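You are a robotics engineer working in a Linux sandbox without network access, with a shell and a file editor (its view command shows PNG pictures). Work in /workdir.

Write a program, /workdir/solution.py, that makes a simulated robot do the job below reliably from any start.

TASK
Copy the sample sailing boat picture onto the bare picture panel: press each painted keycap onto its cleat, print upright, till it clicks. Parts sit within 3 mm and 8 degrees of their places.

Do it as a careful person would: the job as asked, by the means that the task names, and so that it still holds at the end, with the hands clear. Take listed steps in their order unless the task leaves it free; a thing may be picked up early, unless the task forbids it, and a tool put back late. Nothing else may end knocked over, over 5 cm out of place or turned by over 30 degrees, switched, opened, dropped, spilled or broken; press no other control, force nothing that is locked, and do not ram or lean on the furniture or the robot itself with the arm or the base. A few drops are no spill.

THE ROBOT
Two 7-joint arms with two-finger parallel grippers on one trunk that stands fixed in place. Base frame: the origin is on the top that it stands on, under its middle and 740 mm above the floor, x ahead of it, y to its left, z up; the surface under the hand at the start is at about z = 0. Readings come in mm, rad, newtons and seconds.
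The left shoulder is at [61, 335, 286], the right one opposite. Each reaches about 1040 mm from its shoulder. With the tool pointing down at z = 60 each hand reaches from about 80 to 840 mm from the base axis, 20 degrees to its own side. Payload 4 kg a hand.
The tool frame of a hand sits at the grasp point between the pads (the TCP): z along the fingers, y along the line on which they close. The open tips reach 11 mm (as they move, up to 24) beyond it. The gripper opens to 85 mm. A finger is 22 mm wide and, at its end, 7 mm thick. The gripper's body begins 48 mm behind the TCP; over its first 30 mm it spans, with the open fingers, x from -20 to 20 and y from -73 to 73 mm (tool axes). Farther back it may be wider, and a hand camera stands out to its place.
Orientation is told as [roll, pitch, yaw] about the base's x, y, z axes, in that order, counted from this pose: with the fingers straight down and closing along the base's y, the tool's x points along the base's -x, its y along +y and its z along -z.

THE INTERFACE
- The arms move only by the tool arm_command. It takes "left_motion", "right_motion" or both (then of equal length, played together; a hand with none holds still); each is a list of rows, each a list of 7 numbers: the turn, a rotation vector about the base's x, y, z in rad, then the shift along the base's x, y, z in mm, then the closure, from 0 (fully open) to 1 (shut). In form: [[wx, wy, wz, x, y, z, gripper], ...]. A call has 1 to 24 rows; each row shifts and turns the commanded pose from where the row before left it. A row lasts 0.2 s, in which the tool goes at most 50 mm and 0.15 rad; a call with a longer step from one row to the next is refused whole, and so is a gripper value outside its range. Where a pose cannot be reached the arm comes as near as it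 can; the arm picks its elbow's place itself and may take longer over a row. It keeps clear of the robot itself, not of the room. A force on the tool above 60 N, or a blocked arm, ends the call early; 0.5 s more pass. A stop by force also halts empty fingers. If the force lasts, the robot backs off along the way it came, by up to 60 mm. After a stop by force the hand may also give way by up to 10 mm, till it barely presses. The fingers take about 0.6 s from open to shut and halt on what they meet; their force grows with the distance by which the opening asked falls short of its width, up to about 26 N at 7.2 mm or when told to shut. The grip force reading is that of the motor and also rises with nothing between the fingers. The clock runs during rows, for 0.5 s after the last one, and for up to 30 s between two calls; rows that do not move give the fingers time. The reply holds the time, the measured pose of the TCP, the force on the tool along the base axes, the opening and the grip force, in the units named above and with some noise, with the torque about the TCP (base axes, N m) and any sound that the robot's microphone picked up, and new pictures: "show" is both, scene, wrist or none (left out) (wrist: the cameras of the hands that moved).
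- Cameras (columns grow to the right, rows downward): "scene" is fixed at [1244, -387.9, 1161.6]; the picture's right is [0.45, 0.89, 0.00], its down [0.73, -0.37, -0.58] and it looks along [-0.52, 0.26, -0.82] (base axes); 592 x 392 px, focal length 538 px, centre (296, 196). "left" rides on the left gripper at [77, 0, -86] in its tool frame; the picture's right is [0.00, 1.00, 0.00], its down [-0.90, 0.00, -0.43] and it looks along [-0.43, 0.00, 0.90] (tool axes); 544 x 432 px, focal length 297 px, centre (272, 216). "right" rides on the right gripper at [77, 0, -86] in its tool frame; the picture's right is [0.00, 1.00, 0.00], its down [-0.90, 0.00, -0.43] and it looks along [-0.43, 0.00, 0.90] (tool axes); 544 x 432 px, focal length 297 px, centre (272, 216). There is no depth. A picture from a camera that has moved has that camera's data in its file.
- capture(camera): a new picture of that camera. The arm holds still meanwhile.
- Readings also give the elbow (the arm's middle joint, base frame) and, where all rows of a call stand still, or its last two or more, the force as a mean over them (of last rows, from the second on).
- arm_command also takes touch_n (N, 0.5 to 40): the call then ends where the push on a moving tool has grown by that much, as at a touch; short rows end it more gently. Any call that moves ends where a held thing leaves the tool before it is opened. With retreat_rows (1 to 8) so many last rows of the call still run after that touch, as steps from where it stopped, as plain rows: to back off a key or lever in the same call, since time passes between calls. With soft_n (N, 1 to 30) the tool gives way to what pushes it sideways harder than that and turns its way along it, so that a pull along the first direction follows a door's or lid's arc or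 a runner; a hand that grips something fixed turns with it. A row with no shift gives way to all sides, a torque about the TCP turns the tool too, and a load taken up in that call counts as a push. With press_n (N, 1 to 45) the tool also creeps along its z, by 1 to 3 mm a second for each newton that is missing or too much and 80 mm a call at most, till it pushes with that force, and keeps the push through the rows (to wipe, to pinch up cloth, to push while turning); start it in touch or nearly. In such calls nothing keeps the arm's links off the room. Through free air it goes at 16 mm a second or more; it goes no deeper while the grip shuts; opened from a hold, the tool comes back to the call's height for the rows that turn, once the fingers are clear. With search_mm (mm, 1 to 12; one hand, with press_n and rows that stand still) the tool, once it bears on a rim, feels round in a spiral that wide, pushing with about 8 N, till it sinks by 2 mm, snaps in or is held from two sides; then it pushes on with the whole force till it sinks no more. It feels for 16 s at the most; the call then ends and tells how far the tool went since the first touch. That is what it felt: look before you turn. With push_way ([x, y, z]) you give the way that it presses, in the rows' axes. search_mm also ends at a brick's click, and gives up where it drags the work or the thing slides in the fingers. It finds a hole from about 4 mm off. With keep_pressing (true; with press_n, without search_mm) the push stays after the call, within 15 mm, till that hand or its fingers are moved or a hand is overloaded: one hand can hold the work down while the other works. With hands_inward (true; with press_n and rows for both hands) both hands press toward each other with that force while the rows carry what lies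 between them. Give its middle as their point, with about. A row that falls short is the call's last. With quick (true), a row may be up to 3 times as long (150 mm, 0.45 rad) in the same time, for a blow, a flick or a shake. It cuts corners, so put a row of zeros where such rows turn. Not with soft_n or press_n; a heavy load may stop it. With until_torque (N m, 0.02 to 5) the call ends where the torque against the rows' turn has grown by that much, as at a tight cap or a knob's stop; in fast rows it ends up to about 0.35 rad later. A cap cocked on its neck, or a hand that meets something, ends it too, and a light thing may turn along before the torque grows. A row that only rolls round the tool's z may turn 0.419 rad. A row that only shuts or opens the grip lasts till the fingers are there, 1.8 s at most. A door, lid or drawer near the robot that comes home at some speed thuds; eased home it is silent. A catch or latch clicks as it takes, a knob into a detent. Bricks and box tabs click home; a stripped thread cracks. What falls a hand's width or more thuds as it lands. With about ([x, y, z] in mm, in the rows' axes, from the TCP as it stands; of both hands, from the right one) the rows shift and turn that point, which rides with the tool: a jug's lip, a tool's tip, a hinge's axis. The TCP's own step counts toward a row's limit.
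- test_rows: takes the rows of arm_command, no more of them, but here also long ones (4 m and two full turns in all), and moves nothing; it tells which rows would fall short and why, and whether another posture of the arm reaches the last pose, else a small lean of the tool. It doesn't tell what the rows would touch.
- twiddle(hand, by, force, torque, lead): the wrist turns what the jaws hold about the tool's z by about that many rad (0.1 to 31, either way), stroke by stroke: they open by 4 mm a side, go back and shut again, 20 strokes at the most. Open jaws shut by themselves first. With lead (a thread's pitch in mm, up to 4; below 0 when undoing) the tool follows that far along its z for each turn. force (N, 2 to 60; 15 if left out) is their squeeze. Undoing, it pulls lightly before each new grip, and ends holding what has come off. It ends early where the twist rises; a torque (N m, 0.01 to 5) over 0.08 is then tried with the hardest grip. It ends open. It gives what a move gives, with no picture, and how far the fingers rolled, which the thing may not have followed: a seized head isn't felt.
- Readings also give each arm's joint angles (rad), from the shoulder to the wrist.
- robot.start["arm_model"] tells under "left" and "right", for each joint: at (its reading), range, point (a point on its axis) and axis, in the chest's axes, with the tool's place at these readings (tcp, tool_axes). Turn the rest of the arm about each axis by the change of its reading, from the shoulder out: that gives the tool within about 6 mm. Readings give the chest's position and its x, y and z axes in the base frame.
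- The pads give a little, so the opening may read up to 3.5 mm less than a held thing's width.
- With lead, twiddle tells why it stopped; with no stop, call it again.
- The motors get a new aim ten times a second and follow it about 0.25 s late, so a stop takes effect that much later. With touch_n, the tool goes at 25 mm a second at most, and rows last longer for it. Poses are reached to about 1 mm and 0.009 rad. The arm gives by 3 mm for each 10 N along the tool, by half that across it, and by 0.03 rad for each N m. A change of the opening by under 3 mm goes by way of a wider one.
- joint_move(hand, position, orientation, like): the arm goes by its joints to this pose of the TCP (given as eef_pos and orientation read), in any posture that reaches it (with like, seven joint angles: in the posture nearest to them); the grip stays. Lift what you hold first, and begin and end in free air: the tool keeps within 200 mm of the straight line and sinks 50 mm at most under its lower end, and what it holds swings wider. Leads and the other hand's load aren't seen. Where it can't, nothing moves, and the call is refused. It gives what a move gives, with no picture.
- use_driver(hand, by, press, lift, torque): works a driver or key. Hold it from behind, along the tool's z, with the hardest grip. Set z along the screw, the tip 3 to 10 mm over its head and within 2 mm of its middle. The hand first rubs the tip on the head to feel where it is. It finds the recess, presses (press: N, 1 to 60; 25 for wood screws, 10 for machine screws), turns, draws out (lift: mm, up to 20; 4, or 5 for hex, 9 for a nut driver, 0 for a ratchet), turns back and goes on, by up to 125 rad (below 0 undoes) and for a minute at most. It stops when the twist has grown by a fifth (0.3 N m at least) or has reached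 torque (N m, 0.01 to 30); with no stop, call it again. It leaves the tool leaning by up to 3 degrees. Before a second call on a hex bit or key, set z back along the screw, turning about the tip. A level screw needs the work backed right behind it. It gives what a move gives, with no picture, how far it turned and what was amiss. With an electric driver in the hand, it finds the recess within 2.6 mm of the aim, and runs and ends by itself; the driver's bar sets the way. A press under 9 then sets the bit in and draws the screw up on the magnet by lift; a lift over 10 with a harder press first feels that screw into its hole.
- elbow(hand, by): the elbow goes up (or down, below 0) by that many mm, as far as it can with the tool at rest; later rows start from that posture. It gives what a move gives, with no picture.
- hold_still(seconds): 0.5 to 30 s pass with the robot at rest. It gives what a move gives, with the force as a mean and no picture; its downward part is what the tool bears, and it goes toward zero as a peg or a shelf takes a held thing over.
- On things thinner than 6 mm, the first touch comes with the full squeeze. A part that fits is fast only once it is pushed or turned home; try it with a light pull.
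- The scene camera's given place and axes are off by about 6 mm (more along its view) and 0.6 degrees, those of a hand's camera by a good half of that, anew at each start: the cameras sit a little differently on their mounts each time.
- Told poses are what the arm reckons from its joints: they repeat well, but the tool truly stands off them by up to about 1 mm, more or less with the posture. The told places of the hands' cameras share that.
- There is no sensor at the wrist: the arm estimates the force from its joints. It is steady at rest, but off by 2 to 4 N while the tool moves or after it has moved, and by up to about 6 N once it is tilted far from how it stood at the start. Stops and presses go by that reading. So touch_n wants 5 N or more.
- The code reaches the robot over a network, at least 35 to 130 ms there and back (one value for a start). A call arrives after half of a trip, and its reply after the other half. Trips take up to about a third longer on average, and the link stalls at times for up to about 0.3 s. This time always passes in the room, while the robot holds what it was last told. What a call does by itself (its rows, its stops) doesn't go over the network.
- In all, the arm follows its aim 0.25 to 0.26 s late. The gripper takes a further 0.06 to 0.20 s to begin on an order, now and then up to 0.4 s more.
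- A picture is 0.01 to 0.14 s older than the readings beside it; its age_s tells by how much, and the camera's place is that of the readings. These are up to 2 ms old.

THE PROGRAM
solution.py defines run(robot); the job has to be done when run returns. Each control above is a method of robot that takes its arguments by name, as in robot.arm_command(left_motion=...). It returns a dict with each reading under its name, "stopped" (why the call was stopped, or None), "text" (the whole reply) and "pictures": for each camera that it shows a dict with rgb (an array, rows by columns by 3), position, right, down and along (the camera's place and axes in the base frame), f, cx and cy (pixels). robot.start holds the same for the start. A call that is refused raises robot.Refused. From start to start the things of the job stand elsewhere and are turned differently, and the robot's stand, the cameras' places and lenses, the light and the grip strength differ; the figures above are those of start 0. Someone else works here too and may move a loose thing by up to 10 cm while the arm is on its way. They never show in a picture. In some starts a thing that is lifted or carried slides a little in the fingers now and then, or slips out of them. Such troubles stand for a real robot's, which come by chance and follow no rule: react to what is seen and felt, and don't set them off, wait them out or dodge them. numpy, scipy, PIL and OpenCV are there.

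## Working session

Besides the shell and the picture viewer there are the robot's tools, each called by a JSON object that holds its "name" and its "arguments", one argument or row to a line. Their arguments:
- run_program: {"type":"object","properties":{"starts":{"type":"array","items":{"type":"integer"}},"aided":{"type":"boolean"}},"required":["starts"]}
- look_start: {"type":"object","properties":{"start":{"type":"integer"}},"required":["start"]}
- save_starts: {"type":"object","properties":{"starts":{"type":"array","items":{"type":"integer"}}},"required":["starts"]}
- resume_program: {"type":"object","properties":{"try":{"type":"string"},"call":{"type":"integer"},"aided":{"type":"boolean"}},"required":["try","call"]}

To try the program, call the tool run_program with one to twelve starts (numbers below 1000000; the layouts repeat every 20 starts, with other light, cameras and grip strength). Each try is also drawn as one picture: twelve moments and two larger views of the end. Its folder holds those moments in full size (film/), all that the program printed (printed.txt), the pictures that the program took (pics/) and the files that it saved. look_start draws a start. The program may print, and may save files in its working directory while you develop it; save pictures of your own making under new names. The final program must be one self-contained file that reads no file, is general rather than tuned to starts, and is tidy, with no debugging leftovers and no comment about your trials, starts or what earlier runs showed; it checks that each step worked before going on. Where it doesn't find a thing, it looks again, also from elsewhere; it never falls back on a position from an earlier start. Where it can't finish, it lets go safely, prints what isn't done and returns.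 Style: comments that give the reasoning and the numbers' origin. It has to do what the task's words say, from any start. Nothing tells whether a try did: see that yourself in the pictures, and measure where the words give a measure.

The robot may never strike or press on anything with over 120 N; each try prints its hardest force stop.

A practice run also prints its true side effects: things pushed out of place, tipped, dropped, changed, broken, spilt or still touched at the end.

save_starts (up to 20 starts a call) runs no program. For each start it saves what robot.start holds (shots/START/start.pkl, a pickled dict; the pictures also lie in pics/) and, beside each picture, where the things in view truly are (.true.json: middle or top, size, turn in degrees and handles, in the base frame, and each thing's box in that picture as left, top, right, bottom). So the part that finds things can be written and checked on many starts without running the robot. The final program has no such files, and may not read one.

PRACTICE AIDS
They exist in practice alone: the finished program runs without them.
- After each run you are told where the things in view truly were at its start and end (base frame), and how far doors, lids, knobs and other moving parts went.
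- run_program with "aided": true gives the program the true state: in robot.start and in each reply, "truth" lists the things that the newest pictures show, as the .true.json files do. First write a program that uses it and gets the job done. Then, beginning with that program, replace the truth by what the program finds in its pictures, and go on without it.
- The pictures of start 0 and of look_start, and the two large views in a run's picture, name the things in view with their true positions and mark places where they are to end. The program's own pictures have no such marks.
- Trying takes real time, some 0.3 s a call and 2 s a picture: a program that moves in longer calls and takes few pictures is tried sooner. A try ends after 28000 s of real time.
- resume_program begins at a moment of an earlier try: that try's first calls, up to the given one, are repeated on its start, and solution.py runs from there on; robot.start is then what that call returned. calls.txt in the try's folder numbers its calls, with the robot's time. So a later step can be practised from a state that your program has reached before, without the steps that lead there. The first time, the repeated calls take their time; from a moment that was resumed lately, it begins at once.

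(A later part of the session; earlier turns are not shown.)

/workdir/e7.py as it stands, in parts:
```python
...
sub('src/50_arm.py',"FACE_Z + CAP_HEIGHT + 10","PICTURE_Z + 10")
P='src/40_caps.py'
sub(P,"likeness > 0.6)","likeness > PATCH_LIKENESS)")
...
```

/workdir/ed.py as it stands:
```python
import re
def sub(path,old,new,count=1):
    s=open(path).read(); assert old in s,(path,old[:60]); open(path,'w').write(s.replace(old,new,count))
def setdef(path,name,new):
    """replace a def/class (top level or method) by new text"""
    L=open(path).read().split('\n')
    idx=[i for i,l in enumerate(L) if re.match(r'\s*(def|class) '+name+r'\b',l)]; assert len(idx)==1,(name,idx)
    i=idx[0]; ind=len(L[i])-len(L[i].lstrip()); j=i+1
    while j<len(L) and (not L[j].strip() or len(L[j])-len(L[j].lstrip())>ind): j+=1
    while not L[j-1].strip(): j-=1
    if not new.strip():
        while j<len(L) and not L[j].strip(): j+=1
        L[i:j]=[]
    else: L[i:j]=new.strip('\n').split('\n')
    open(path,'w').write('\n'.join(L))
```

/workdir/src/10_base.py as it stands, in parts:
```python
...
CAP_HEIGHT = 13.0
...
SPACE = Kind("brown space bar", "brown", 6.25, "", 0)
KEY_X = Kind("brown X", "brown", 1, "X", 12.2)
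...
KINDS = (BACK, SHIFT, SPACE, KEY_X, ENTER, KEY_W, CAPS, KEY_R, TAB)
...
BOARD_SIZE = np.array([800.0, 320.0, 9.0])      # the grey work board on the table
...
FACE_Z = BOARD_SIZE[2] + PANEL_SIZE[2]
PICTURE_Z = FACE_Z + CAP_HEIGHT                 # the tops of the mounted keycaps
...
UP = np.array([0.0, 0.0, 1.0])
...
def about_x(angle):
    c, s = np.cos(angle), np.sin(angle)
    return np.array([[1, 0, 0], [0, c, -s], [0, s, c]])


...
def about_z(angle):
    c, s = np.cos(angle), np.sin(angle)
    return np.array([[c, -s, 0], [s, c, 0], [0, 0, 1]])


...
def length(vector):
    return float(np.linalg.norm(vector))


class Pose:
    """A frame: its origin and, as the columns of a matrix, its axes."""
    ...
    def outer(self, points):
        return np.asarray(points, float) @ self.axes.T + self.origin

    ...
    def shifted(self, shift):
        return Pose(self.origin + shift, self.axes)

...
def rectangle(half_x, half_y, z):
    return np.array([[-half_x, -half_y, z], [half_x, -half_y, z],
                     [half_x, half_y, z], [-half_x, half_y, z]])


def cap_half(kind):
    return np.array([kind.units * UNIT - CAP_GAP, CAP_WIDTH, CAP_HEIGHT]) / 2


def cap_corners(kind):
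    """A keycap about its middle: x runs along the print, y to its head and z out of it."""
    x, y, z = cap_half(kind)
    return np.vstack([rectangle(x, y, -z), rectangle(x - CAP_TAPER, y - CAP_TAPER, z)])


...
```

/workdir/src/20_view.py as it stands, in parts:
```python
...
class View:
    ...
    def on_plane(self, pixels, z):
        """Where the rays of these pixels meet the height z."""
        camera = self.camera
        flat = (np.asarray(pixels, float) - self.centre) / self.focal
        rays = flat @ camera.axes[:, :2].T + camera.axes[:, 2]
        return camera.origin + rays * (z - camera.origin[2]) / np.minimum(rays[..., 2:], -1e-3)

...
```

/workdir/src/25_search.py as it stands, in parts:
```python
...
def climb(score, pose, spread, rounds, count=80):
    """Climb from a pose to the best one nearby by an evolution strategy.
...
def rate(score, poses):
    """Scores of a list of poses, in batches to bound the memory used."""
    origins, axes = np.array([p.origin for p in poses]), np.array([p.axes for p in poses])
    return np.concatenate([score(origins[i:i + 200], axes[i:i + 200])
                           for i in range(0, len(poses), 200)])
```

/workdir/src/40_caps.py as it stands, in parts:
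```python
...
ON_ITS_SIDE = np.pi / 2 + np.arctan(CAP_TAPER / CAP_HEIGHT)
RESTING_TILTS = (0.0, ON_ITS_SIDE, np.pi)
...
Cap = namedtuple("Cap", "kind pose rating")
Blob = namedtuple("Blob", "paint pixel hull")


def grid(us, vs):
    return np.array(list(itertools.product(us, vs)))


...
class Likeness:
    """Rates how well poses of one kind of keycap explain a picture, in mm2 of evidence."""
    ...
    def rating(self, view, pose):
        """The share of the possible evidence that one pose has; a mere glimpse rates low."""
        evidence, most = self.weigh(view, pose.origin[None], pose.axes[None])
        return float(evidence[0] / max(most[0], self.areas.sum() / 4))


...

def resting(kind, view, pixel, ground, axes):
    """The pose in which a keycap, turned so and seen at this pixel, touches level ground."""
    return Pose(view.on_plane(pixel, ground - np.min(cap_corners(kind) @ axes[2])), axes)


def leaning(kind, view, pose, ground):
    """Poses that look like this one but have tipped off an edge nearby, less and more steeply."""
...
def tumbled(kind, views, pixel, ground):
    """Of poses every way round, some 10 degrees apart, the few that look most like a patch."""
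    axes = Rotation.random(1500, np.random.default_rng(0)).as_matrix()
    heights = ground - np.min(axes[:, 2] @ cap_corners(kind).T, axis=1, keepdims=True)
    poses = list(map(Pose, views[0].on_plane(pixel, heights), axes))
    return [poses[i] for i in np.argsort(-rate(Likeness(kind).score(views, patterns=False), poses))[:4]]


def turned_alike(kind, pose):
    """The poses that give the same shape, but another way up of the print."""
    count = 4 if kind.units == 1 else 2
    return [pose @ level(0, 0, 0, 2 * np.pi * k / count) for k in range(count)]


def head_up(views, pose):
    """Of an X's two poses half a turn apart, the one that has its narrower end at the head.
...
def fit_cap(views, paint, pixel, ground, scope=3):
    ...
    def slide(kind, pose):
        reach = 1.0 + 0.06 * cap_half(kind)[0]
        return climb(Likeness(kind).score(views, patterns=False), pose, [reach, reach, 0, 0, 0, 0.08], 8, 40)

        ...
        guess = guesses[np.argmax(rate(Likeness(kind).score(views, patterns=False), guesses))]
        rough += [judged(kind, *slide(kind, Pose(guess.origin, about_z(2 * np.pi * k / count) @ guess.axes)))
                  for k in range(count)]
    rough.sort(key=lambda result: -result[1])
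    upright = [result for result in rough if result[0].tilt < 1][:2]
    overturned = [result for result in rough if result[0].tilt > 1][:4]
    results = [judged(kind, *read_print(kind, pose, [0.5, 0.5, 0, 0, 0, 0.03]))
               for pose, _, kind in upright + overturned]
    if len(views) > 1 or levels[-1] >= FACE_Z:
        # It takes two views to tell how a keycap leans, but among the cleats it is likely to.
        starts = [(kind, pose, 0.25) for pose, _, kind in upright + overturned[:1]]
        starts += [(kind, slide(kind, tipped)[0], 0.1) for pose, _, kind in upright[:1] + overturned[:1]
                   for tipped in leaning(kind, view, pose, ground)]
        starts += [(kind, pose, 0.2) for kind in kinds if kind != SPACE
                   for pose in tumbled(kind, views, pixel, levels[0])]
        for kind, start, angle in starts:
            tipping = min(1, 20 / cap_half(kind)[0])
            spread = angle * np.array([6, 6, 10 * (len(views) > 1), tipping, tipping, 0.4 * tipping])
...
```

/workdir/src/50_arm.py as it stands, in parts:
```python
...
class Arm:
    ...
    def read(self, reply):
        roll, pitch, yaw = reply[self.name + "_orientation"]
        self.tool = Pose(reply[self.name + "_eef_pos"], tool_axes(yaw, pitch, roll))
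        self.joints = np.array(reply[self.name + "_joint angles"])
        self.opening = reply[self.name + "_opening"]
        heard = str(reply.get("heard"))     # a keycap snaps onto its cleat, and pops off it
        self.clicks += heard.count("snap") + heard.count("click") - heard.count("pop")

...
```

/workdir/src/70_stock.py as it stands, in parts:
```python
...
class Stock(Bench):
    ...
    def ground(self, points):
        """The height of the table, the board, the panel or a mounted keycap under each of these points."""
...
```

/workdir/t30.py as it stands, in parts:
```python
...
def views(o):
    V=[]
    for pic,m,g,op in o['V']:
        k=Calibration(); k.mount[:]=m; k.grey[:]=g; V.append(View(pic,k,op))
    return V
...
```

```bash
cd /workdir && python - <<'EOF'
exec(open('ed.py').read())
f='src/40_caps.py'
sub(f,'''Blob = namedtuple("Blob", "paint pixel hull")
''','''Blob = namedtuple("Blob", "paint pixel hull")
Fit = namedtuple("Fit", "kind pose evidence")
''')
setdef(f,'fit_cap','''def slide(kind, views, pose):
    """The best fit of a keycap's bare shape that sliding it on the level gives."""
    reach = 1.0 + 0.06 * cap_half(kind)[0]
    score = Likeness(kind).score(views, patterns=False)
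    return Fit(kind, *climb(score, pose, [reach, reach, 0, 0, 0, 0.08], 8, 40))


def read_print(kind, views, pose, spread):
    """Refine a fit of the bare shape by the print, which also tells which way round it is."""
    score = Likeness(kind).score(views)
    pose, _ = max((climb(score, guess, spread, 4, 30) for guess in turned_alike(kind, pose)),
                  key=lambda result: result[1])
    return Fit(kind, *climb(score, pose, spread, 7, 40))


def doubted(fit, doubt):
    """A fit with that share of its evidence taken off, and a little more if it is overturned."""
    return fit._replace(evidence=fit.evidence - (doubt + 0.06 * (fit.pose.tilt > 1)) * abs(fit.evidence))


def grounded(fit, ground):
    """A level fit, doubted if the keycap would topple there or cuts into an edge."""
    corners = cap_corners(fit.kind)
    lowest = fit.pose.outer(corners)[:, 2].min()
    under_middle = ground(fit.pose.origin + rectangle(3, 3, 0)).max()
    under_body = ground(fit.pose.outer(corners * (1 - 3 / cap_half(fit.kind)))).max()
    return doubted(fit, 0 if under_middle > lowest - 1 and under_body < lowest + 1 else 0.2)


def level_fits(kind, views, pixel, height, scope):
    """Fits of the bare shape as it rests at that height on each of its faces."""
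    steps = range(-scope, scope + 1, 3)
    shifts = [np.r_[shift, 0] for shift in grid(steps, steps) if length(shift) <= scope]
    for tilt in RESTING_TILTS:
        turned = [resting(kind, views[0], pixel, height, about_z(yaw) @ about_x(tilt))
                  for yaw in np.radians(np.arange(0, 180, 10))]
        guesses = [pose.shifted(shift) for pose in turned for shift in shifts]
        guess = guesses[np.argmax(rate(Likeness(kind).score(views, patterns=False), guesses))]
        # On its side, a keycap looks much alike after a half or a quarter turn, but is not.
        count = len(turned_alike(kind, guess)) if tilt == ON_ITS_SIDE else 1
        for k in range(count):
            yield slide(kind, views, Pose(guess.origin, about_z(2 * np.pi * k / count) @ guess.axes))


def tipped_fit(kind, views, start, angle, ground):
    """The fit found by tipping a pose by about that angle; None if it bears on nothing."""
    tipping = min(1, 20 / cap_half(kind)[0])
    rising = 10 * (len(views) > 1)          # a single view cannot tell the height
    spread = angle * np.array([6, 6, rising, tipping, tipping, 0.4 * tipping])
    pose, _ = climb(Likeness(kind).score(views, patterns=False), start, spread, 12, 60)
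    # More freedom always fits a little better, so it has to win by a margin.
    fit = doubted(read_print(kind, views, pose, [0.4, 0.4, 0.5, 0.04, 0.04, 0.02]), 0.08)
    corners = fit.pose.outer(cap_corners(kind))
    beneath = ground(corners)
    gap = np.min(corners[:, 2] - beneath)
    if beneath.max() >= FACE_Z:             # there it may bear on a cleat or on another keycap
        return fit if -3 < gap < 4 + CAP_HEIGHT else None
    return fit._replace(pose=fit.pose.shifted(-0.7 * gap * UP)) if -3 < gap < 4 else None


def fit_cap(views, paint, pixel, ground, scope=3):
    """The keycap that best explains a patch in the first view, with its middle within scope of it.

    ground gives the heights under points.
    """
    view, levels = views[0], (0, BOARD_SIZE[2], FACE_Z, PICTURE_Z)
    around = np.vstack([rectangle(15, 15, 0), rectangle(5, 5, 0)])
    levels = [z for z in levels if z in ground(view.on_plane(pixel, z + CAP_HEIGHT / 2) + around)] or levels
    kinds = [kind for kind in KINDS if kind.paint == paint]
    rough = sorted((grounded(fit, ground) for kind in kinds for z in levels
                    for fit in level_fits(kind, views, pixel, z, scope)), key=lambda fit: -fit.evidence)
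    upright = [fit for fit in rough if fit.pose.tilt < 1][:2]
    overturned = [fit for fit in rough if fit.pose.tilt > 1][:4]
    fits = [grounded(read_print(kind, views, pose, [0.5, 0.5, 0, 0, 0, 0.03]), ground)
            for kind, pose, _ in upright + overturned]
    if len(views) > 1 or levels[-1] >= FACE_Z:
        # It takes two views to tell how a keycap leans, but among the cleats it is likely to.
        starts = [(kind, pose, 0.25) for kind, pose, _ in upright + overturned[:1]]
        starts += [(kind, slide(kind, views, tipped).pose, 0.1)
                   for kind, pose, _ in upright[:1] + overturned[:1]
                   for tipped in leaning(kind, view, pose, ground)]
        starts += [(kind, pose, 0.2) for kind in kinds if kind != SPACE
                   for pose in tumbled(kind, views, pixel, levels[0])]
        fits += filter(None, (tipped_fit(kind, views, pose, angle, ground) for kind, pose, angle in starts))
    kind, pose, _ = max(fits, key=lambda fit: fit.evidence)
    if kind == KEY_X:
        pose = head_up(views, pose)
    # Glare may spoil one view, but each has to show the keycap.
    ratings = [Likeness(kind).rating(view, pose) for view in views]
    return Cap(kind, pose, min(np.mean(ratings), 1.6 * min(ratings)))''')
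sub(f,'''def resting(kind, view, pixel, ground, axes):
    """The pose in which a keycap, turned so and seen at this pixel, touches level ground."""
    return Pose(view.on_plane(pixel, ground - np.min''','''def resting(kind, view, pixel, height, axes):
    """The pose in which a keycap, turned so and seen at this pixel, touches ground of that height."""
    return Pose(view.on_plane(pixel, height - np.min''')
setdef(f,'tumbled','''def tumbled(kind, views, pixel, height):
    """Of poses every way round, some 10 degrees apart, the few that look most like a patch."""
    axes = Rotation.random(1500, np.random.default_rng(0)).as_matrix()
    middles = height - np.min(axes[:, 2] @ cap_corners(kind).T, axis=1, keepdims=True)
    poses = list(map(Pose, views[0].on_plane(pixel, middles), axes))
    return [poses[i] for i in np.argsort(-rate(Likeness(kind).score(views, patterns=False), poses))[:4]]''')
sub(f,'''    if len(views) > 1 or levels[-1] >= FACE_Z:
        # It takes two views to tell how a keycap leans, but among the cleats it is likely to.''','''    if len(views) > 1 or levels[-1] >= FACE_Z or scope > 3:
        # It takes two views to tell how a keycap leans, but a lost or fallen one is likely to.''')
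EOF
python lint.py; grep -n '.\{109,\}' src/*.py
```

```text
undefined []
attr undefined ['EDGE_STEPS', 'PRINT_WORTH', 'EDGE_WORTH']
once only ['__matmul__']
long lines 10 max 117
src/10_base.py:122:        return length(self.origin - other.origin) < distance and angle_between(self.axes, other.axes) < angle
src/40_caps.py:338:        shades = sample(view.tones[0], project_many(view, tool.outer(origins[best]), tool.axes @ axes[best], points))
src/50_arm.py:157:        links = np.vstack([np.linspace(points[1], points[3], 6)[3:], np.linspace(points[3], points[5], 6)[1:]])
src/50_arm.py:203:            reply = self.robot.joint_move(hand=self.name, position=tool.origin.tolist(), like=joints.tolist(),
src/60_bench.py:102:            steps = steps_between(arm.tool, arm.tool.shifted(max(height + rise - arm.tool.origin[2], 0) * UP))
src/60_bench.py:168:            view = arm.look(self.way_to(arm, [Pose([x, y, 300], tool_axes(yaw)) for yaw in self.yaws_near(arm)]))
src/70_stock.py:23:        cleats = [(self.panel @ Pose([slot.x, slot.y, 0]), [*cap_half(slot.kind)[:2] - CLEAT_INSET, CLEAT_HEIGHT])
src/70_stock.py:41:        heights = [BOARD_SIZE[2] * over(self.board, BOARD_SIZE / 2), FACE_Z * over(self.panel, PANEL_SIZE / 2)]
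src/70_stock.py:94:        self.loose = [cap for cap in self.loose if not (self.is_gone(view, cap) or self.is_mounted(view, cap))]
src/80_job.py:70:            poses = [pose.shifted(height * UP) for pose in self.sight_poses(arm, place, self.yaws_near(arm) + yaw)]
src/80_job.py:110:            arms = [arm for arm in self.arms if arm.reaches(hold.tool) and arm.reaches(backed_off(hold.tool))]
src/80_job.py:113:                cost = hold.cost + 0.3 * (arm in self.parked) + 0.06 * angle_between(arm.tool.axes, hold.tool.axes)
src/80_job.py:115:                cost += 2 * sum(arm is other and hold.tool.near(tool, 15, 0.18) for other, tool in self.tried)
src/80_job.py:195:        arm.move(self.way_to(arm, (pose.shifted(12 * UP) for pose in self.set_down_poses(arm, kind, grip))), rest=1)
src/80_job.py:301:                       for pose in (poses[:2] if slot.kind == KEY_X else poses)), key=lambda result: result[1])
src/80_job.py:309:            if view.shows(view.project(pose.origin), 6) and paint_share(view, slot.kind, pose) < PAINT_SHARE:
```

```bash
cd /workdir && ls && wc -l src/*.py && grep -n '.\{109,\}' src/*.py && cat build.sh && cat ed.py
```

```text
__pycache__
a.txt
b.txt
bar.py
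build.sh
calls.py
cases.pkl
col.pkl
collect.py
dev.py
devlog.py
drop.py
e1.py
e2.py
e3.py
e4.py
e5.py
e6.py
e7.py
ed.py
few.py
fit0.pkl
fit4.pkl
held.py
held11.pkl
jm.py
kin0.py
lib0.py
lint.py
m.png
m0.png
m1.py
m4.png
mont.py
o0.txt
o1.txt
pics
pv.py
rect.py
runs
shots
solution.py
src
src_v020
src_v022
src_v024
start0
survey.py
t1.py
t10.py
t11.py
t12.py
t13.py
t14.py
t15.py
t16.py
t17.py
t18.py
t19.py
t2.py
t20.py
t21.py
t22.py
t23.py
t24.py
t25.py
t26.py
t27.py
t28.py
t29.py
t3.py
t30.py
t31.py
t32.py
t33.py
t34.py
t35.py
t36.py
t37.py
t38.py
t39.py
t4.py
t40.py
t41.py
t5.py
t6.py
t7.py
t8.py
t9.py
xs.pkl
   167 src/10_base.py
   200 src/20_view.py
    52 src/25_search.py
   114 src/30_panel.py
   343 src/40_caps.py
   290 src/50_arm.py
    85 src/55_hold.py
   259 src/60_bench.py
   160 src/70_stock.py
   404 src/80_job.py
  2074 total
src/10_base.py:122:        return length(self.origin - other.origin) < distance and angle_between(self.axes, other.axes) < angle
src/40_caps.py:338:        shades = sample(view.tones[0], project_many(view, tool.outer(origins[best]), tool.axes @ axes[best], points))
src/50_arm.py:157:        links = np.vstack([np.linspace(points[1], points[3], 6)[3:], np.linspace(points[3], points[5], 6)[1:]])
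src/50_arm.py:203:            reply = self.robot.joint_move(hand=self.name, position=tool.origin.tolist(), like=joints.tolist(),
src/60_bench.py:102:            steps = steps_between(arm.tool, arm.tool.shifted(max(height + rise - arm.tool.origin[2], 0) * UP))
src/60_bench.py:168:            view = arm.look(self.way_to(arm, [Pose([x, y, 300], tool_axes(yaw)) for yaw in self.yaws_near(arm)]))
src/70_stock.py:23:        cleats = [(self.panel @ Pose([slot.x, slot.y, 0]), [*cap_half(slot.kind)[:2] - CLEAT_INSET, CLEAT_HEIGHT])
src/70_stock.py:41:        heights = [BOARD_SIZE[2] * over(self.board, BOARD_SIZE / 2), FACE_Z * over(self.panel, PANEL_SIZE / 2)]
src/70_stock.py:94:        self.loose = [cap for cap in self.loose if not (self.is_gone(view, cap) or self.is_mounted(view, cap))]
src/80_job.py:70:            poses = [pose.shifted(height * UP) for pose in self.sight_poses(arm, place, self.yaws_near(arm) + yaw)]
src/80_job.py:110:            arms = [arm for arm in self.arms if arm.reaches(hold.tool) and arm.reaches(backed_off(hold.tool))]
src/80_job.py:113:                cost = hold.cost + 0.3 * (arm in self.parked) + 0.06 * angle_between(arm.tool.axes, hold.tool.axes)
src/80_job.py:115:                cost += 2 * sum(arm is other and hold.tool.near(tool, 15, 0.18) for other, tool in self.tried)
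src/80_job.py:195:        arm.move(self.way_to(arm, (pose.shifted(12 * UP) for pose in self.set_down_poses(arm, kind, grip))), rest=1)
src/80_job.py:301:                       for pose in (poses[:2] if slot.kind == KEY_X else poses)), key=lambda result: result[1])
src/80_job.py:309:            if view.shows(view.project(pose.origin), 6) and paint_share(view, slot.kind, pose) < PAINT_SHARE:
cat src/*.py $1 devlog.py > solution.py
import re
def sub(path,old,new,count=1):
    s=open(path).read(); assert old in s,(path,old[:60]); open(path,'w').write(s.replace(old,new,count))
def setdef(path,name,new):
    """replace a def/class (top level or method) by new text"""
    L=open(path).read().split('\n')
    idx=[i for i,l in enumerate(L) if re.match(r'\s*(def|class) '+name+r'\b',l)]; assert len(idx)==1,(name,idx)
    i=idx[0]; ind=len(L[i])-len(L[i].lstrip()); j=i+1
    while j<len(L) and (not L[j].strip() or len(L[j])-len(L[j].lstrip())>ind): j+=1
    while not L[j-1].strip(): j-=1
    if not new.strip():
        while j<len(L) and not L[j].strip(): j+=1
        L[i:j]=[]
    else: L[i:j]=new.strip('\n').split('\n')
    open(path,'w').write('\n'.join(L))
```

```bash
cd /workdir && cat src/10_base.py src/20_view.py src/25_search.py
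```

```text
"""Copy the sailing boat: find every painted keycap and click it onto its cleat.

Lengths are in mm and angles in rad, in the robot's base frame unless said otherwise.
"""
import itertools
from collections import Counter, namedtuple
from functools import cache, cached_property

import cv2
import numpy as np
from scipy.spatial.transform import Rotation

# ---------------------------------------------------------------------------------------------
# The things of the job, as measured on them
# ---------------------------------------------------------------------------------------------

UNIT = 19.05                    # keyboard pitch; a keycap is a number of units long, less a gap
CAP_GAP = 1.05
CAP_WIDTH = UNIT - CAP_GAP
CAP_HEIGHT = 13.0
CAP_TAPER = 2.3                 # each side leans in by 10 degrees

Kind = namedtuple("Kind", "name paint units legend em")       # em: the size of its type
BACK = Kind("blue Back", "blue", 2, "Back", 10.8)
SHIFT = Kind("brown Shift", "brown", 2.75, "Shift", 10.8)
SPACE = Kind("brown space bar", "brown", 6.25, "", 0)
KEY_X = Kind("brown X", "brown", 1, "X", 12.2)
ENTER = Kind("white Enter", "white", 2, "Enter", 10.4)
KEY_W = Kind("white W", "white", 1, "W", 11.7)
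CAPS = Kind("red Caps", "red", 2, "Caps", 8.8)
KEY_R = Kind("red R", "red", 1, "R", 12.2)
TAB = Kind("green Tab", "green", 1.5, "Tab", 10.7)
KINDS = (BACK, SHIFT, SPACE, KEY_X, ENTER, KEY_W, CAPS, KEY_R, TAB)

# The boat as the sample shows it, from the waves up to the flag: each keycap with the distance
# of its middle from the mast. The rows are evenly spaced and centred on the panel.
ROW_PITCH = 29.0
BOAT = (
    ((BACK, -57.1), (BACK, 0), (BACK, 57.1)),
    ((SHIFT, -26.7), (SHIFT, 26.7)),
    ((KEY_X, -70.0), (SPACE, 0), (KEY_X, 70.0)),
    ((KEY_R, -54.2), (CAPS, -24.7), (ENTER, 24.7), (ENTER, 63.7)),
    ((CAPS, -24.7), (ENTER, 24.7), (KEY_W, 54.2)),
    ((KEY_R, -15.2), (ENTER, 24.7)),
    ((KEY_W, 15.2),),
    ((TAB, 19.9),),
)
Slot = namedtuple("Slot", "kind x y")
SLOTS = tuple(Slot(kind, x, (row - 3.5) * ROW_PITCH)
              for row, caps in enumerate(BOAT) for kind, x in caps)

BOARD_SIZE = np.array([800.0, 320.0, 9.0])      # the grey work board on the table
PANEL_SIZE = np.array([230.0, 276.0, 22.0])     # up to the orange face
FACE_Z = BOARD_SIZE[2] + PANEL_SIZE[2]
PICTURE_Z = FACE_Z + CAP_HEIGHT                 # the tops of the mounted keycaps
FRAME_WIDTH, FRAME_HEIGHT = 10.0, 6.0           # the dark rim on that face
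CLEAT_INSET, CLEAT_HEIGHT, CLEAT_CHAMFER = 3.0, 6.0, 1.2


# ---------------------------------------------------------------------------------------------
# Geometry
# ---------------------------------------------------------------------------------------------

UP = np.array([0.0, 0.0, 1.0])


def turn(vector):
    """Rotation matrix (or a stack of them) of a rotation vector."""
    return Rotation.from_rotvec(vector).as_matrix()


def about_x(angle):
    c, s = np.cos(angle), np.sin(angle)
    return np.array([[1, 0, 0], [0, c, -s], [0, s, c]])


def about_y(angle):
    c, s = np.cos(angle), np.sin(angle)
    return np.array([[c, 0, s], [0, 1, 0], [-s, 0, c]])


def about_z(angle):
    c, s = np.cos(angle), np.sin(angle)
    return np.array([[c, -s, 0], [s, c, 0], [0, 0, 1]])


def angle_between(axes_a, axes_b):
    return np.arccos(np.clip((np.sum(axes_a * axes_b) - 1) / 2, -1, 1))


def wrap(angle):
    return (angle + np.pi) % (2 * np.pi) - np.pi


def length(vector):
    return float(np.linalg.norm(vector))


class Pose:
    """A frame: its origin and, as the columns of a matrix, its axes."""

    def __init__(self, origin, axes=np.eye(3)):
        self.origin = np.array(origin, float)
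        self.axes = np.array(axes, float)

    def __matmul__(self, other):
        return Pose(self.outer(other.origin), self.axes @ other.axes)

    def inverse(self):
        return Pose(-self.origin @ self.axes, self.axes.T)

    def outer(self, points):
        return np.asarray(points, float) @ self.axes.T + self.origin

    def inner(self, points):
        return (np.asarray(points, float) - self.origin) @ self.axes

    def shifted(self, shift):
        return Pose(self.origin + shift, self.axes)

    def near(self, other, distance, angle):
        return length(self.origin - other.origin) < distance and angle_between(self.axes, other.axes) < angle

    @property
    def yaw(self):
        return np.arctan2(self.axes[1, 0], self.axes[0, 0])

    @property
    def tilt(self):
        return np.arccos(np.clip(self.axes[2, 2], -1, 1))


def level(x, y, z, yaw):
    return Pose([x, y, z], about_z(yaw))


def rectangle(half_x, half_y, z):
    return np.array([[-half_x, -half_y, z], [half_x, -half_y, z],
                     [half_x, half_y, z], [-half_x, half_y, z]])


def cap_half(kind):
    return np.array([kind.units * UNIT - CAP_GAP, CAP_WIDTH, CAP_HEIGHT]) / 2


def cap_corners(kind):
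    """A keycap about its middle: x runs along the print, y to its head and z out of it."""
    x, y, z = cap_half(kind)
    return np.vstack([rectangle(x, y, -z), rectangle(x - CAP_TAPER, y - CAP_TAPER, z)])


def cleat_corners(slot):
    """A cleat in the panel's frame, whose origin is the middle of the orange face.

    Its lowest mm is left out: that takes on the face's colour, so a camera misses it.
    """
    x, y = cap_half(slot.kind)[:2] - CLEAT_INSET
    return np.vstack([rectangle(x, y, 1.0), rectangle(x, y, CLEAT_HEIGHT - CLEAT_CHAMFER),
                      rectangle(x - CLEAT_CHAMFER, y - CLEAT_CHAMFER, CLEAT_HEIGHT)]
                     ) + [slot.x, slot.y, 0]


def seat(slot):
    """Pose of a keycap that is home on its cleat, in the panel's frame."""
    return Pose([slot.x, slot.y, CAP_HEIGHT / 2])


# ---------------------------------------------------------------------------------------------
# Pictures
# ---------------------------------------------------------------------------------------------

FINGER_ROW = 244                # the fingers fill a hand camera's picture from this row down
PALM_ROW = 380                  # and between them the gripper's body does from this one
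FINGER_DEPTH = 132.0            # distance of the fingertips along that camera's axis


def sample(image, pixels):
    """Bilinear values of an image at pixel places of any shape (..., 2)."""
    grid = pixels.reshape(-1, pixels.shape[-2], 2).astype(np.float32)
    values = cv2.remap(image, grid, None, cv2.INTER_LINEAR, borderMode=cv2.BORDER_REPLICATE)
    return values.reshape(pixels.shape[:-1] + image.shape[2:])


def ramp(values, low, high):
    return np.clip((values - low) / (high - low), 0, 1)


class Calibration:
    """What has been learnt about a camera. All its views share this, so it corrects them all."""

    def __init__(self):
        self.mount = np.zeros(6)    # shift and turn off its told place, in its own axes
        self.grey = np.zeros(2)     # the redness and blueness with which it shows the board


class View:
    """A picture with its camera; for a hand camera, with the opening of the fingers in it."""

    def __init__(self, picture, calibration, opening=None):
        self.rgb = np.ascontiguousarray(picture["rgb"], np.uint8)
        self.told = Pose(picture["position"],
                         np.column_stack([picture[k] for k in ("right", "down", "along")]))
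        self.focal = picture["f"]
        self.centre = np.array([picture["cx"], picture["cy"]]) - 0.5    # as an array index
        self.mount, self.grey = calibration.mount, calibration.grey
        self.opening = opening

    @property
    def camera(self):
        return self.told @ Pose(self.mount[:3], turn(self.mount[3:]))

    def project(self, points):
        local = self.camera.inner(points)
        return self.centre + self.focal * local[..., :2] / np.maximum(local[..., 2:], 1.0)

    def on_plane(self, pixels, z):
        """Where the rays of these pixels meet the height z."""
        camera = self.camera
        flat = (np.asarray(pixels, float) - self.centre) / self.focal
        rays = flat @ camera.axes[:, :2].T + camera.axes[:, 2]
        return camera.origin + rays * (z - camera.origin[2]) / np.minimum(rays[..., 2:], -1e-3)

    def shows(self, pixels, margin=2):
        """Which pixels lie in the picture and are not covered by the camera's own hand."""
        u, v = pixels[..., 0], pixels[..., 1]
        height, width = self.rgb.shape[:2]
        inside = (u > margin) & (u < width - 1 - margin) & (v > margin) & (v < height - 5 - margin)
        if self.opening is None:
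            return inside
        between = self.focal * (self.opening / 2 - 1) / FINGER_DEPTH - margin
        middle = self.centre[0] - self.focal * self.mount[0] / FINGER_DEPTH
        top = FINGER_ROW - self.focal * self.mount[1] / FINGER_DEPTH - margin
        aside = np.abs(u - middle)
        # Outward of each finger its linkage falls away at about 30 degrees.
        return inside & np.where(aside < between, v < PALM_ROW - margin,
                                 v < top + 0.55 * np.maximum(aside - between - 45, 0))

    @cached_property
    def yellowness(self):
        """Green less blue: high on the orange face, middling on the table, low on all else."""
        rgb = self.rgb.astype(np.float32)
        return cv2.GaussianBlur(rgb[..., 1] - rgb[..., 2], (0, 0), 0.7)

    @cached_property
    def tones(self):
        """Brightness, redness and blueness as logarithms, so that shade changes only the first."""
        red, green, blue = cv2.split(np.log(cv2.GaussianBlur(self.rgb + np.float32(10), (0, 0), 0.7)))
        return (red + green + blue) / 3, red - green, blue - green

    @cached_property
    def paints(self):
        """For each paint, how much each pixel looks like it, from 0 to 1.

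        Against the board, (redness, blueness) is (0.04, -0.1) on the table, (-0.07, 0.07) on white,
        (0.22, -0.14) on brown, (0.8, 0) on red, (-0.35, 0.6) on blue and (-0.6, -0.4) on green.
        """
        red, blue = self.tones[1] - float(self.grey[0]), self.tones[2] - float(self.grey[1])
        likeness = {
            "blue": ramp(blue, 0.15, 0.3),
            "green": ramp(red + blue, -0.12, -0.35) * ramp(red, -0.08, -0.2),
            "red": ramp(red + 0.5 * blue, 0.22, 0.42),
            "brown": (ramp(red + 0.6 * blue, 0.03, 0.09) * ramp(red, 0.48, 0.36)
                      * ramp(np.abs(blue + 0.11), 0.31, 0.21)),
            "white": ramp(blue - red, 0.015, 0.09) * ramp(blue, 0.25, 0.16) * ramp(red, -0.25, -0.16)}
        free = self.shows(np.dstack(np.indices(red.shape)[::-1]), 0)
        return {paint: np.where(free, image, np.minimum(image, 0.4)) for paint, image in likeness.items()}

    @cached_property
    def creases(self):
        """Products (uu, uv, vv) of the picture's slopes, scaled to 1 on the crest of a clear edge."""
        products = 0
        for tone, weight in zip(self.tones, (1, 1.5, 1.5)):
            u, v = (cv2.Sobel(tone, -1, *order, scale=weight / 8) for order in ((1, 0), (0, 1)))
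            products = products + np.dstack([u * u, u * v, v * v])
        crest = cv2.dilate(products[..., 0] + products[..., 2], np.ones((5, 5), np.uint8))
        return products / (crest + 0.025 ** 2)[..., None]       # wood grain slopes less than that

    def mark_known(self, corners, paints=None, ceiling=0.4):
        """Tone paints down where a known convex thing shows, so that it isn't taken for a loose keycap."""
        # Some corners may lie behind the camera, so points between them stand in for those.
        points = np.linspace(corners[:, None], corners, 20).reshape(-1, 3)
        ahead = points[self.camera.inner(points)[:, 2] > 5]
        if len(ahead) > 2:
            limit = np.ones(self.rgb.shape[:2], np.float32)
            cv2.fillConvexPoly(limit, cv2.convexHull(self.project(ahead).round().astype(np.int32)), ceiling)
            for paint in paints or self.paints:
                self.paints[paint] = np.minimum(self.paints[paint], limit)


Edges = namedtuple("Edges", "points normals found share")


def find_outlines(view, pose, solids, reach):
    """Look for the outlines of convex solids on yellower ground, within reach pixels.

    Gives points on the solids, the outline's normals there, the pixels where the edge truly
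    is, and the share of the visible outline that was found.
    """
    points, normals = [], []
    for corners in solids:
        pixels = view.project(pose.outer(corners))
        hull = cv2.convexHull(pixels.astype(np.float32), returnPoints=False)[:, 0]
        for a, b in zip(hull, np.roll(hull, -1)):
            along = pixels[b] - pixels[a]
            count = min(int(length(along) / 4) - 1, 150)
            if count > 0:
                steps = (np.arange(count)[:, None] + 1) / (count + 1)
                points.append(corners[a] + steps * (corners[b] - corners[a]))
                normals.append(np.tile([along[1], -along[0]], (count, 1)) / length(along))
    if not points:
        return None
    points, normals = np.vstack(points), np.vstack(normals)
    pixels = view.project(pose.outer(points))
    seen = view.shows(pixels, reach + 2)
    if seen.sum() < 10:
        return None
    points, normals, pixels = points[seen], normals[seen], pixels[seen]
    offsets = np.arange(-reach - 1.5, reach + 1.6, 0.5)
    profiles = sample(view.yellowness, pixels[:, None] + offsets[:, None] * normals[:, None])
    rise = profiles[:, 4:] - profiles[:, :-4]
    peak = 1 + np.argmax(rise[:, 1:-1], axis=1)
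    before, at, after = (rise[np.arange(len(rise)), peak + k] for k in (-1, 0, 1))
    good = (at > 6) & (at >= before) & (at >= after)        # the grain stays under 6 levels
    # The vertex of the parabola through the three values places the edge within a pixel.
    offset = offsets[peak + 2] + 0.25 * (after - before) / np.maximum(2 * at - before - after, 1e-3)
    found = pixels + offset[:, None] * normals
    return Edges(points[good], normals[good], found[good], good.mean())


def fit_outlines(views, pose, solids, reaches, calibrate=False):
    """Slide and turn a thing till its outlines match the views, each round within less reach.

    With calibrate, the mount of the views' camera is fitted too. Gives the pose and the share
    of the outlines that then lies within a pixel of an edge.
    """
    mount = views[0].mount
    # What is known beforehand: nothing of the pose; of the mount, that it is near the told one.
    # Neighbouring edge points err together, so they count as if 3 pixels uncertain.
    prior = 3.0 / np.array([1e3, 1e3, 10, 4, 4, 5, 0.006, 0.006, 0.006])[:9 if calibrate else 3]
    values = np.r_[pose.origin[:2], pose.yaw, mount][:len(prior)]
    expected = np.r_[values[:3], np.zeros(6)][:len(prior)]

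    def apply(trial):
        if calibrate:
            mount[:] = trial[3:]
        return level(trial[0], trial[1], pose.origin[2], trial[2])

    def misses(trial):
        thing = apply(trial)
        return np.concatenate([np.sum((view.project(thing.outer(e.points)) - e.found) * e.normals, 1)
                               for view, e in edges])

    for reach in reaches:
        edges = [(view, find_outlines(view, apply(values), solids, reach)) for view in views]
        edges = [(view, e) for view, e in edges if e and len(e.points) >= 10]
        if not edges:
            return pose, 0.0
        for _ in range(4):      # Gauss-Newton, with less weight on points that stray
            miss = misses(values)
            slopes = np.array([misses(values + 1e-4 * unit) - miss for unit in np.eye(len(values))]) / 1e-4
            weighted = slopes / (1 + (miss / (0.3 * reach)) ** 2)
            values = values - np.linalg.solve(weighted @ slopes.T + np.diag(prior ** 2),
                                              weighted @ miss + prior ** 2 * (values - expected))
    close = np.mean(np.abs(misses(values)) < 1.0)
    return apply(values), close * np.mean([e.share for _, e in edges])


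def project_many(view, origins, axes, points):
    """Pixels (poses, points, 2) of a thing's points for a whole batch of poses."""
    camera = view.camera
    turned = (axes.transpose(0, 2, 1) @ camera.axes).astype(np.float32)
    local = points.astype(np.float32) @ turned + camera.inner(origins).astype(np.float32)[:, None]
    scale = np.float32(view.focal) / np.maximum(local[..., 2:], 1)
    return local[..., :2] * scale + view.centre.astype(np.float32)


def correlation(values, pattern, weights, noise):
    """Weighted correlation of each row of values with a pattern; noise damps flat rows."""
    weights = weights.astype(np.float32)
    weights /= np.maximum(weights.sum(1, keepdims=True), 1e-6)
    values = values - np.sum(values * weights, 1, keepdims=True)
    pattern = pattern - np.sum(pattern * weights, 1, keepdims=True)
    return np.sum(weights * values * pattern, 1) / np.sqrt(
        (np.sum(weights * values ** 2, 1) + noise ** 2) * (np.sum(weights * pattern ** 2, 1) + 1e-3))


def climb(score, pose, spread, rounds, count=80):
    """Climb from a pose to the best one nearby by an evolution strategy.

    score rates a batch of (origins, axes). spread is the first scatter of the shift and of the
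    turn; it then takes the shape of the good steps, which lets it follow narrow ridges.
    """
    random = np.random.default_rng(0)
    spread = np.asarray(spread, float)
    weights = np.log(count // 5 + 0.5) - np.log(np.arange(count // 5) + 1)
    weights /= weights.sum()
    mean, shape = np.zeros(6), np.eye(6)
    best, best_value = pose, -np.inf
    for _ in range(rounds):
        steps = random.standard_normal((count, 6)) @ np.linalg.cholesky(shape).T
        steps[0] = 0
        changes = (mean + steps) * spread
        origins, axes = pose.origin + changes[:, :3], turn(changes[:, 3:]) @ pose.axes
        values = score(origins, axes)
        order = np.argsort(-values)[:len(weights)]
        if values[order[0]] > best_value:
            best, best_value = Pose(origins[order[0]], axes[order[0]]), float(values[order[0]])
        mean += weights @ steps[order]
        shape = 0.35 * shape + 0.65 * (steps[order].T * weights) @ steps[order]
    return best, best_value


def rate(score, poses):
    """Scores of a list of poses, in batches to bound the memory used."""
    origins, axes = np.array([p.origin for p in poses]), np.array([p.axes for p in poses])
    return np.concatenate([score(origins[i:i + 200], axes[i:i + 200])
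                           for i in range(0, len(poses), 200)])
```

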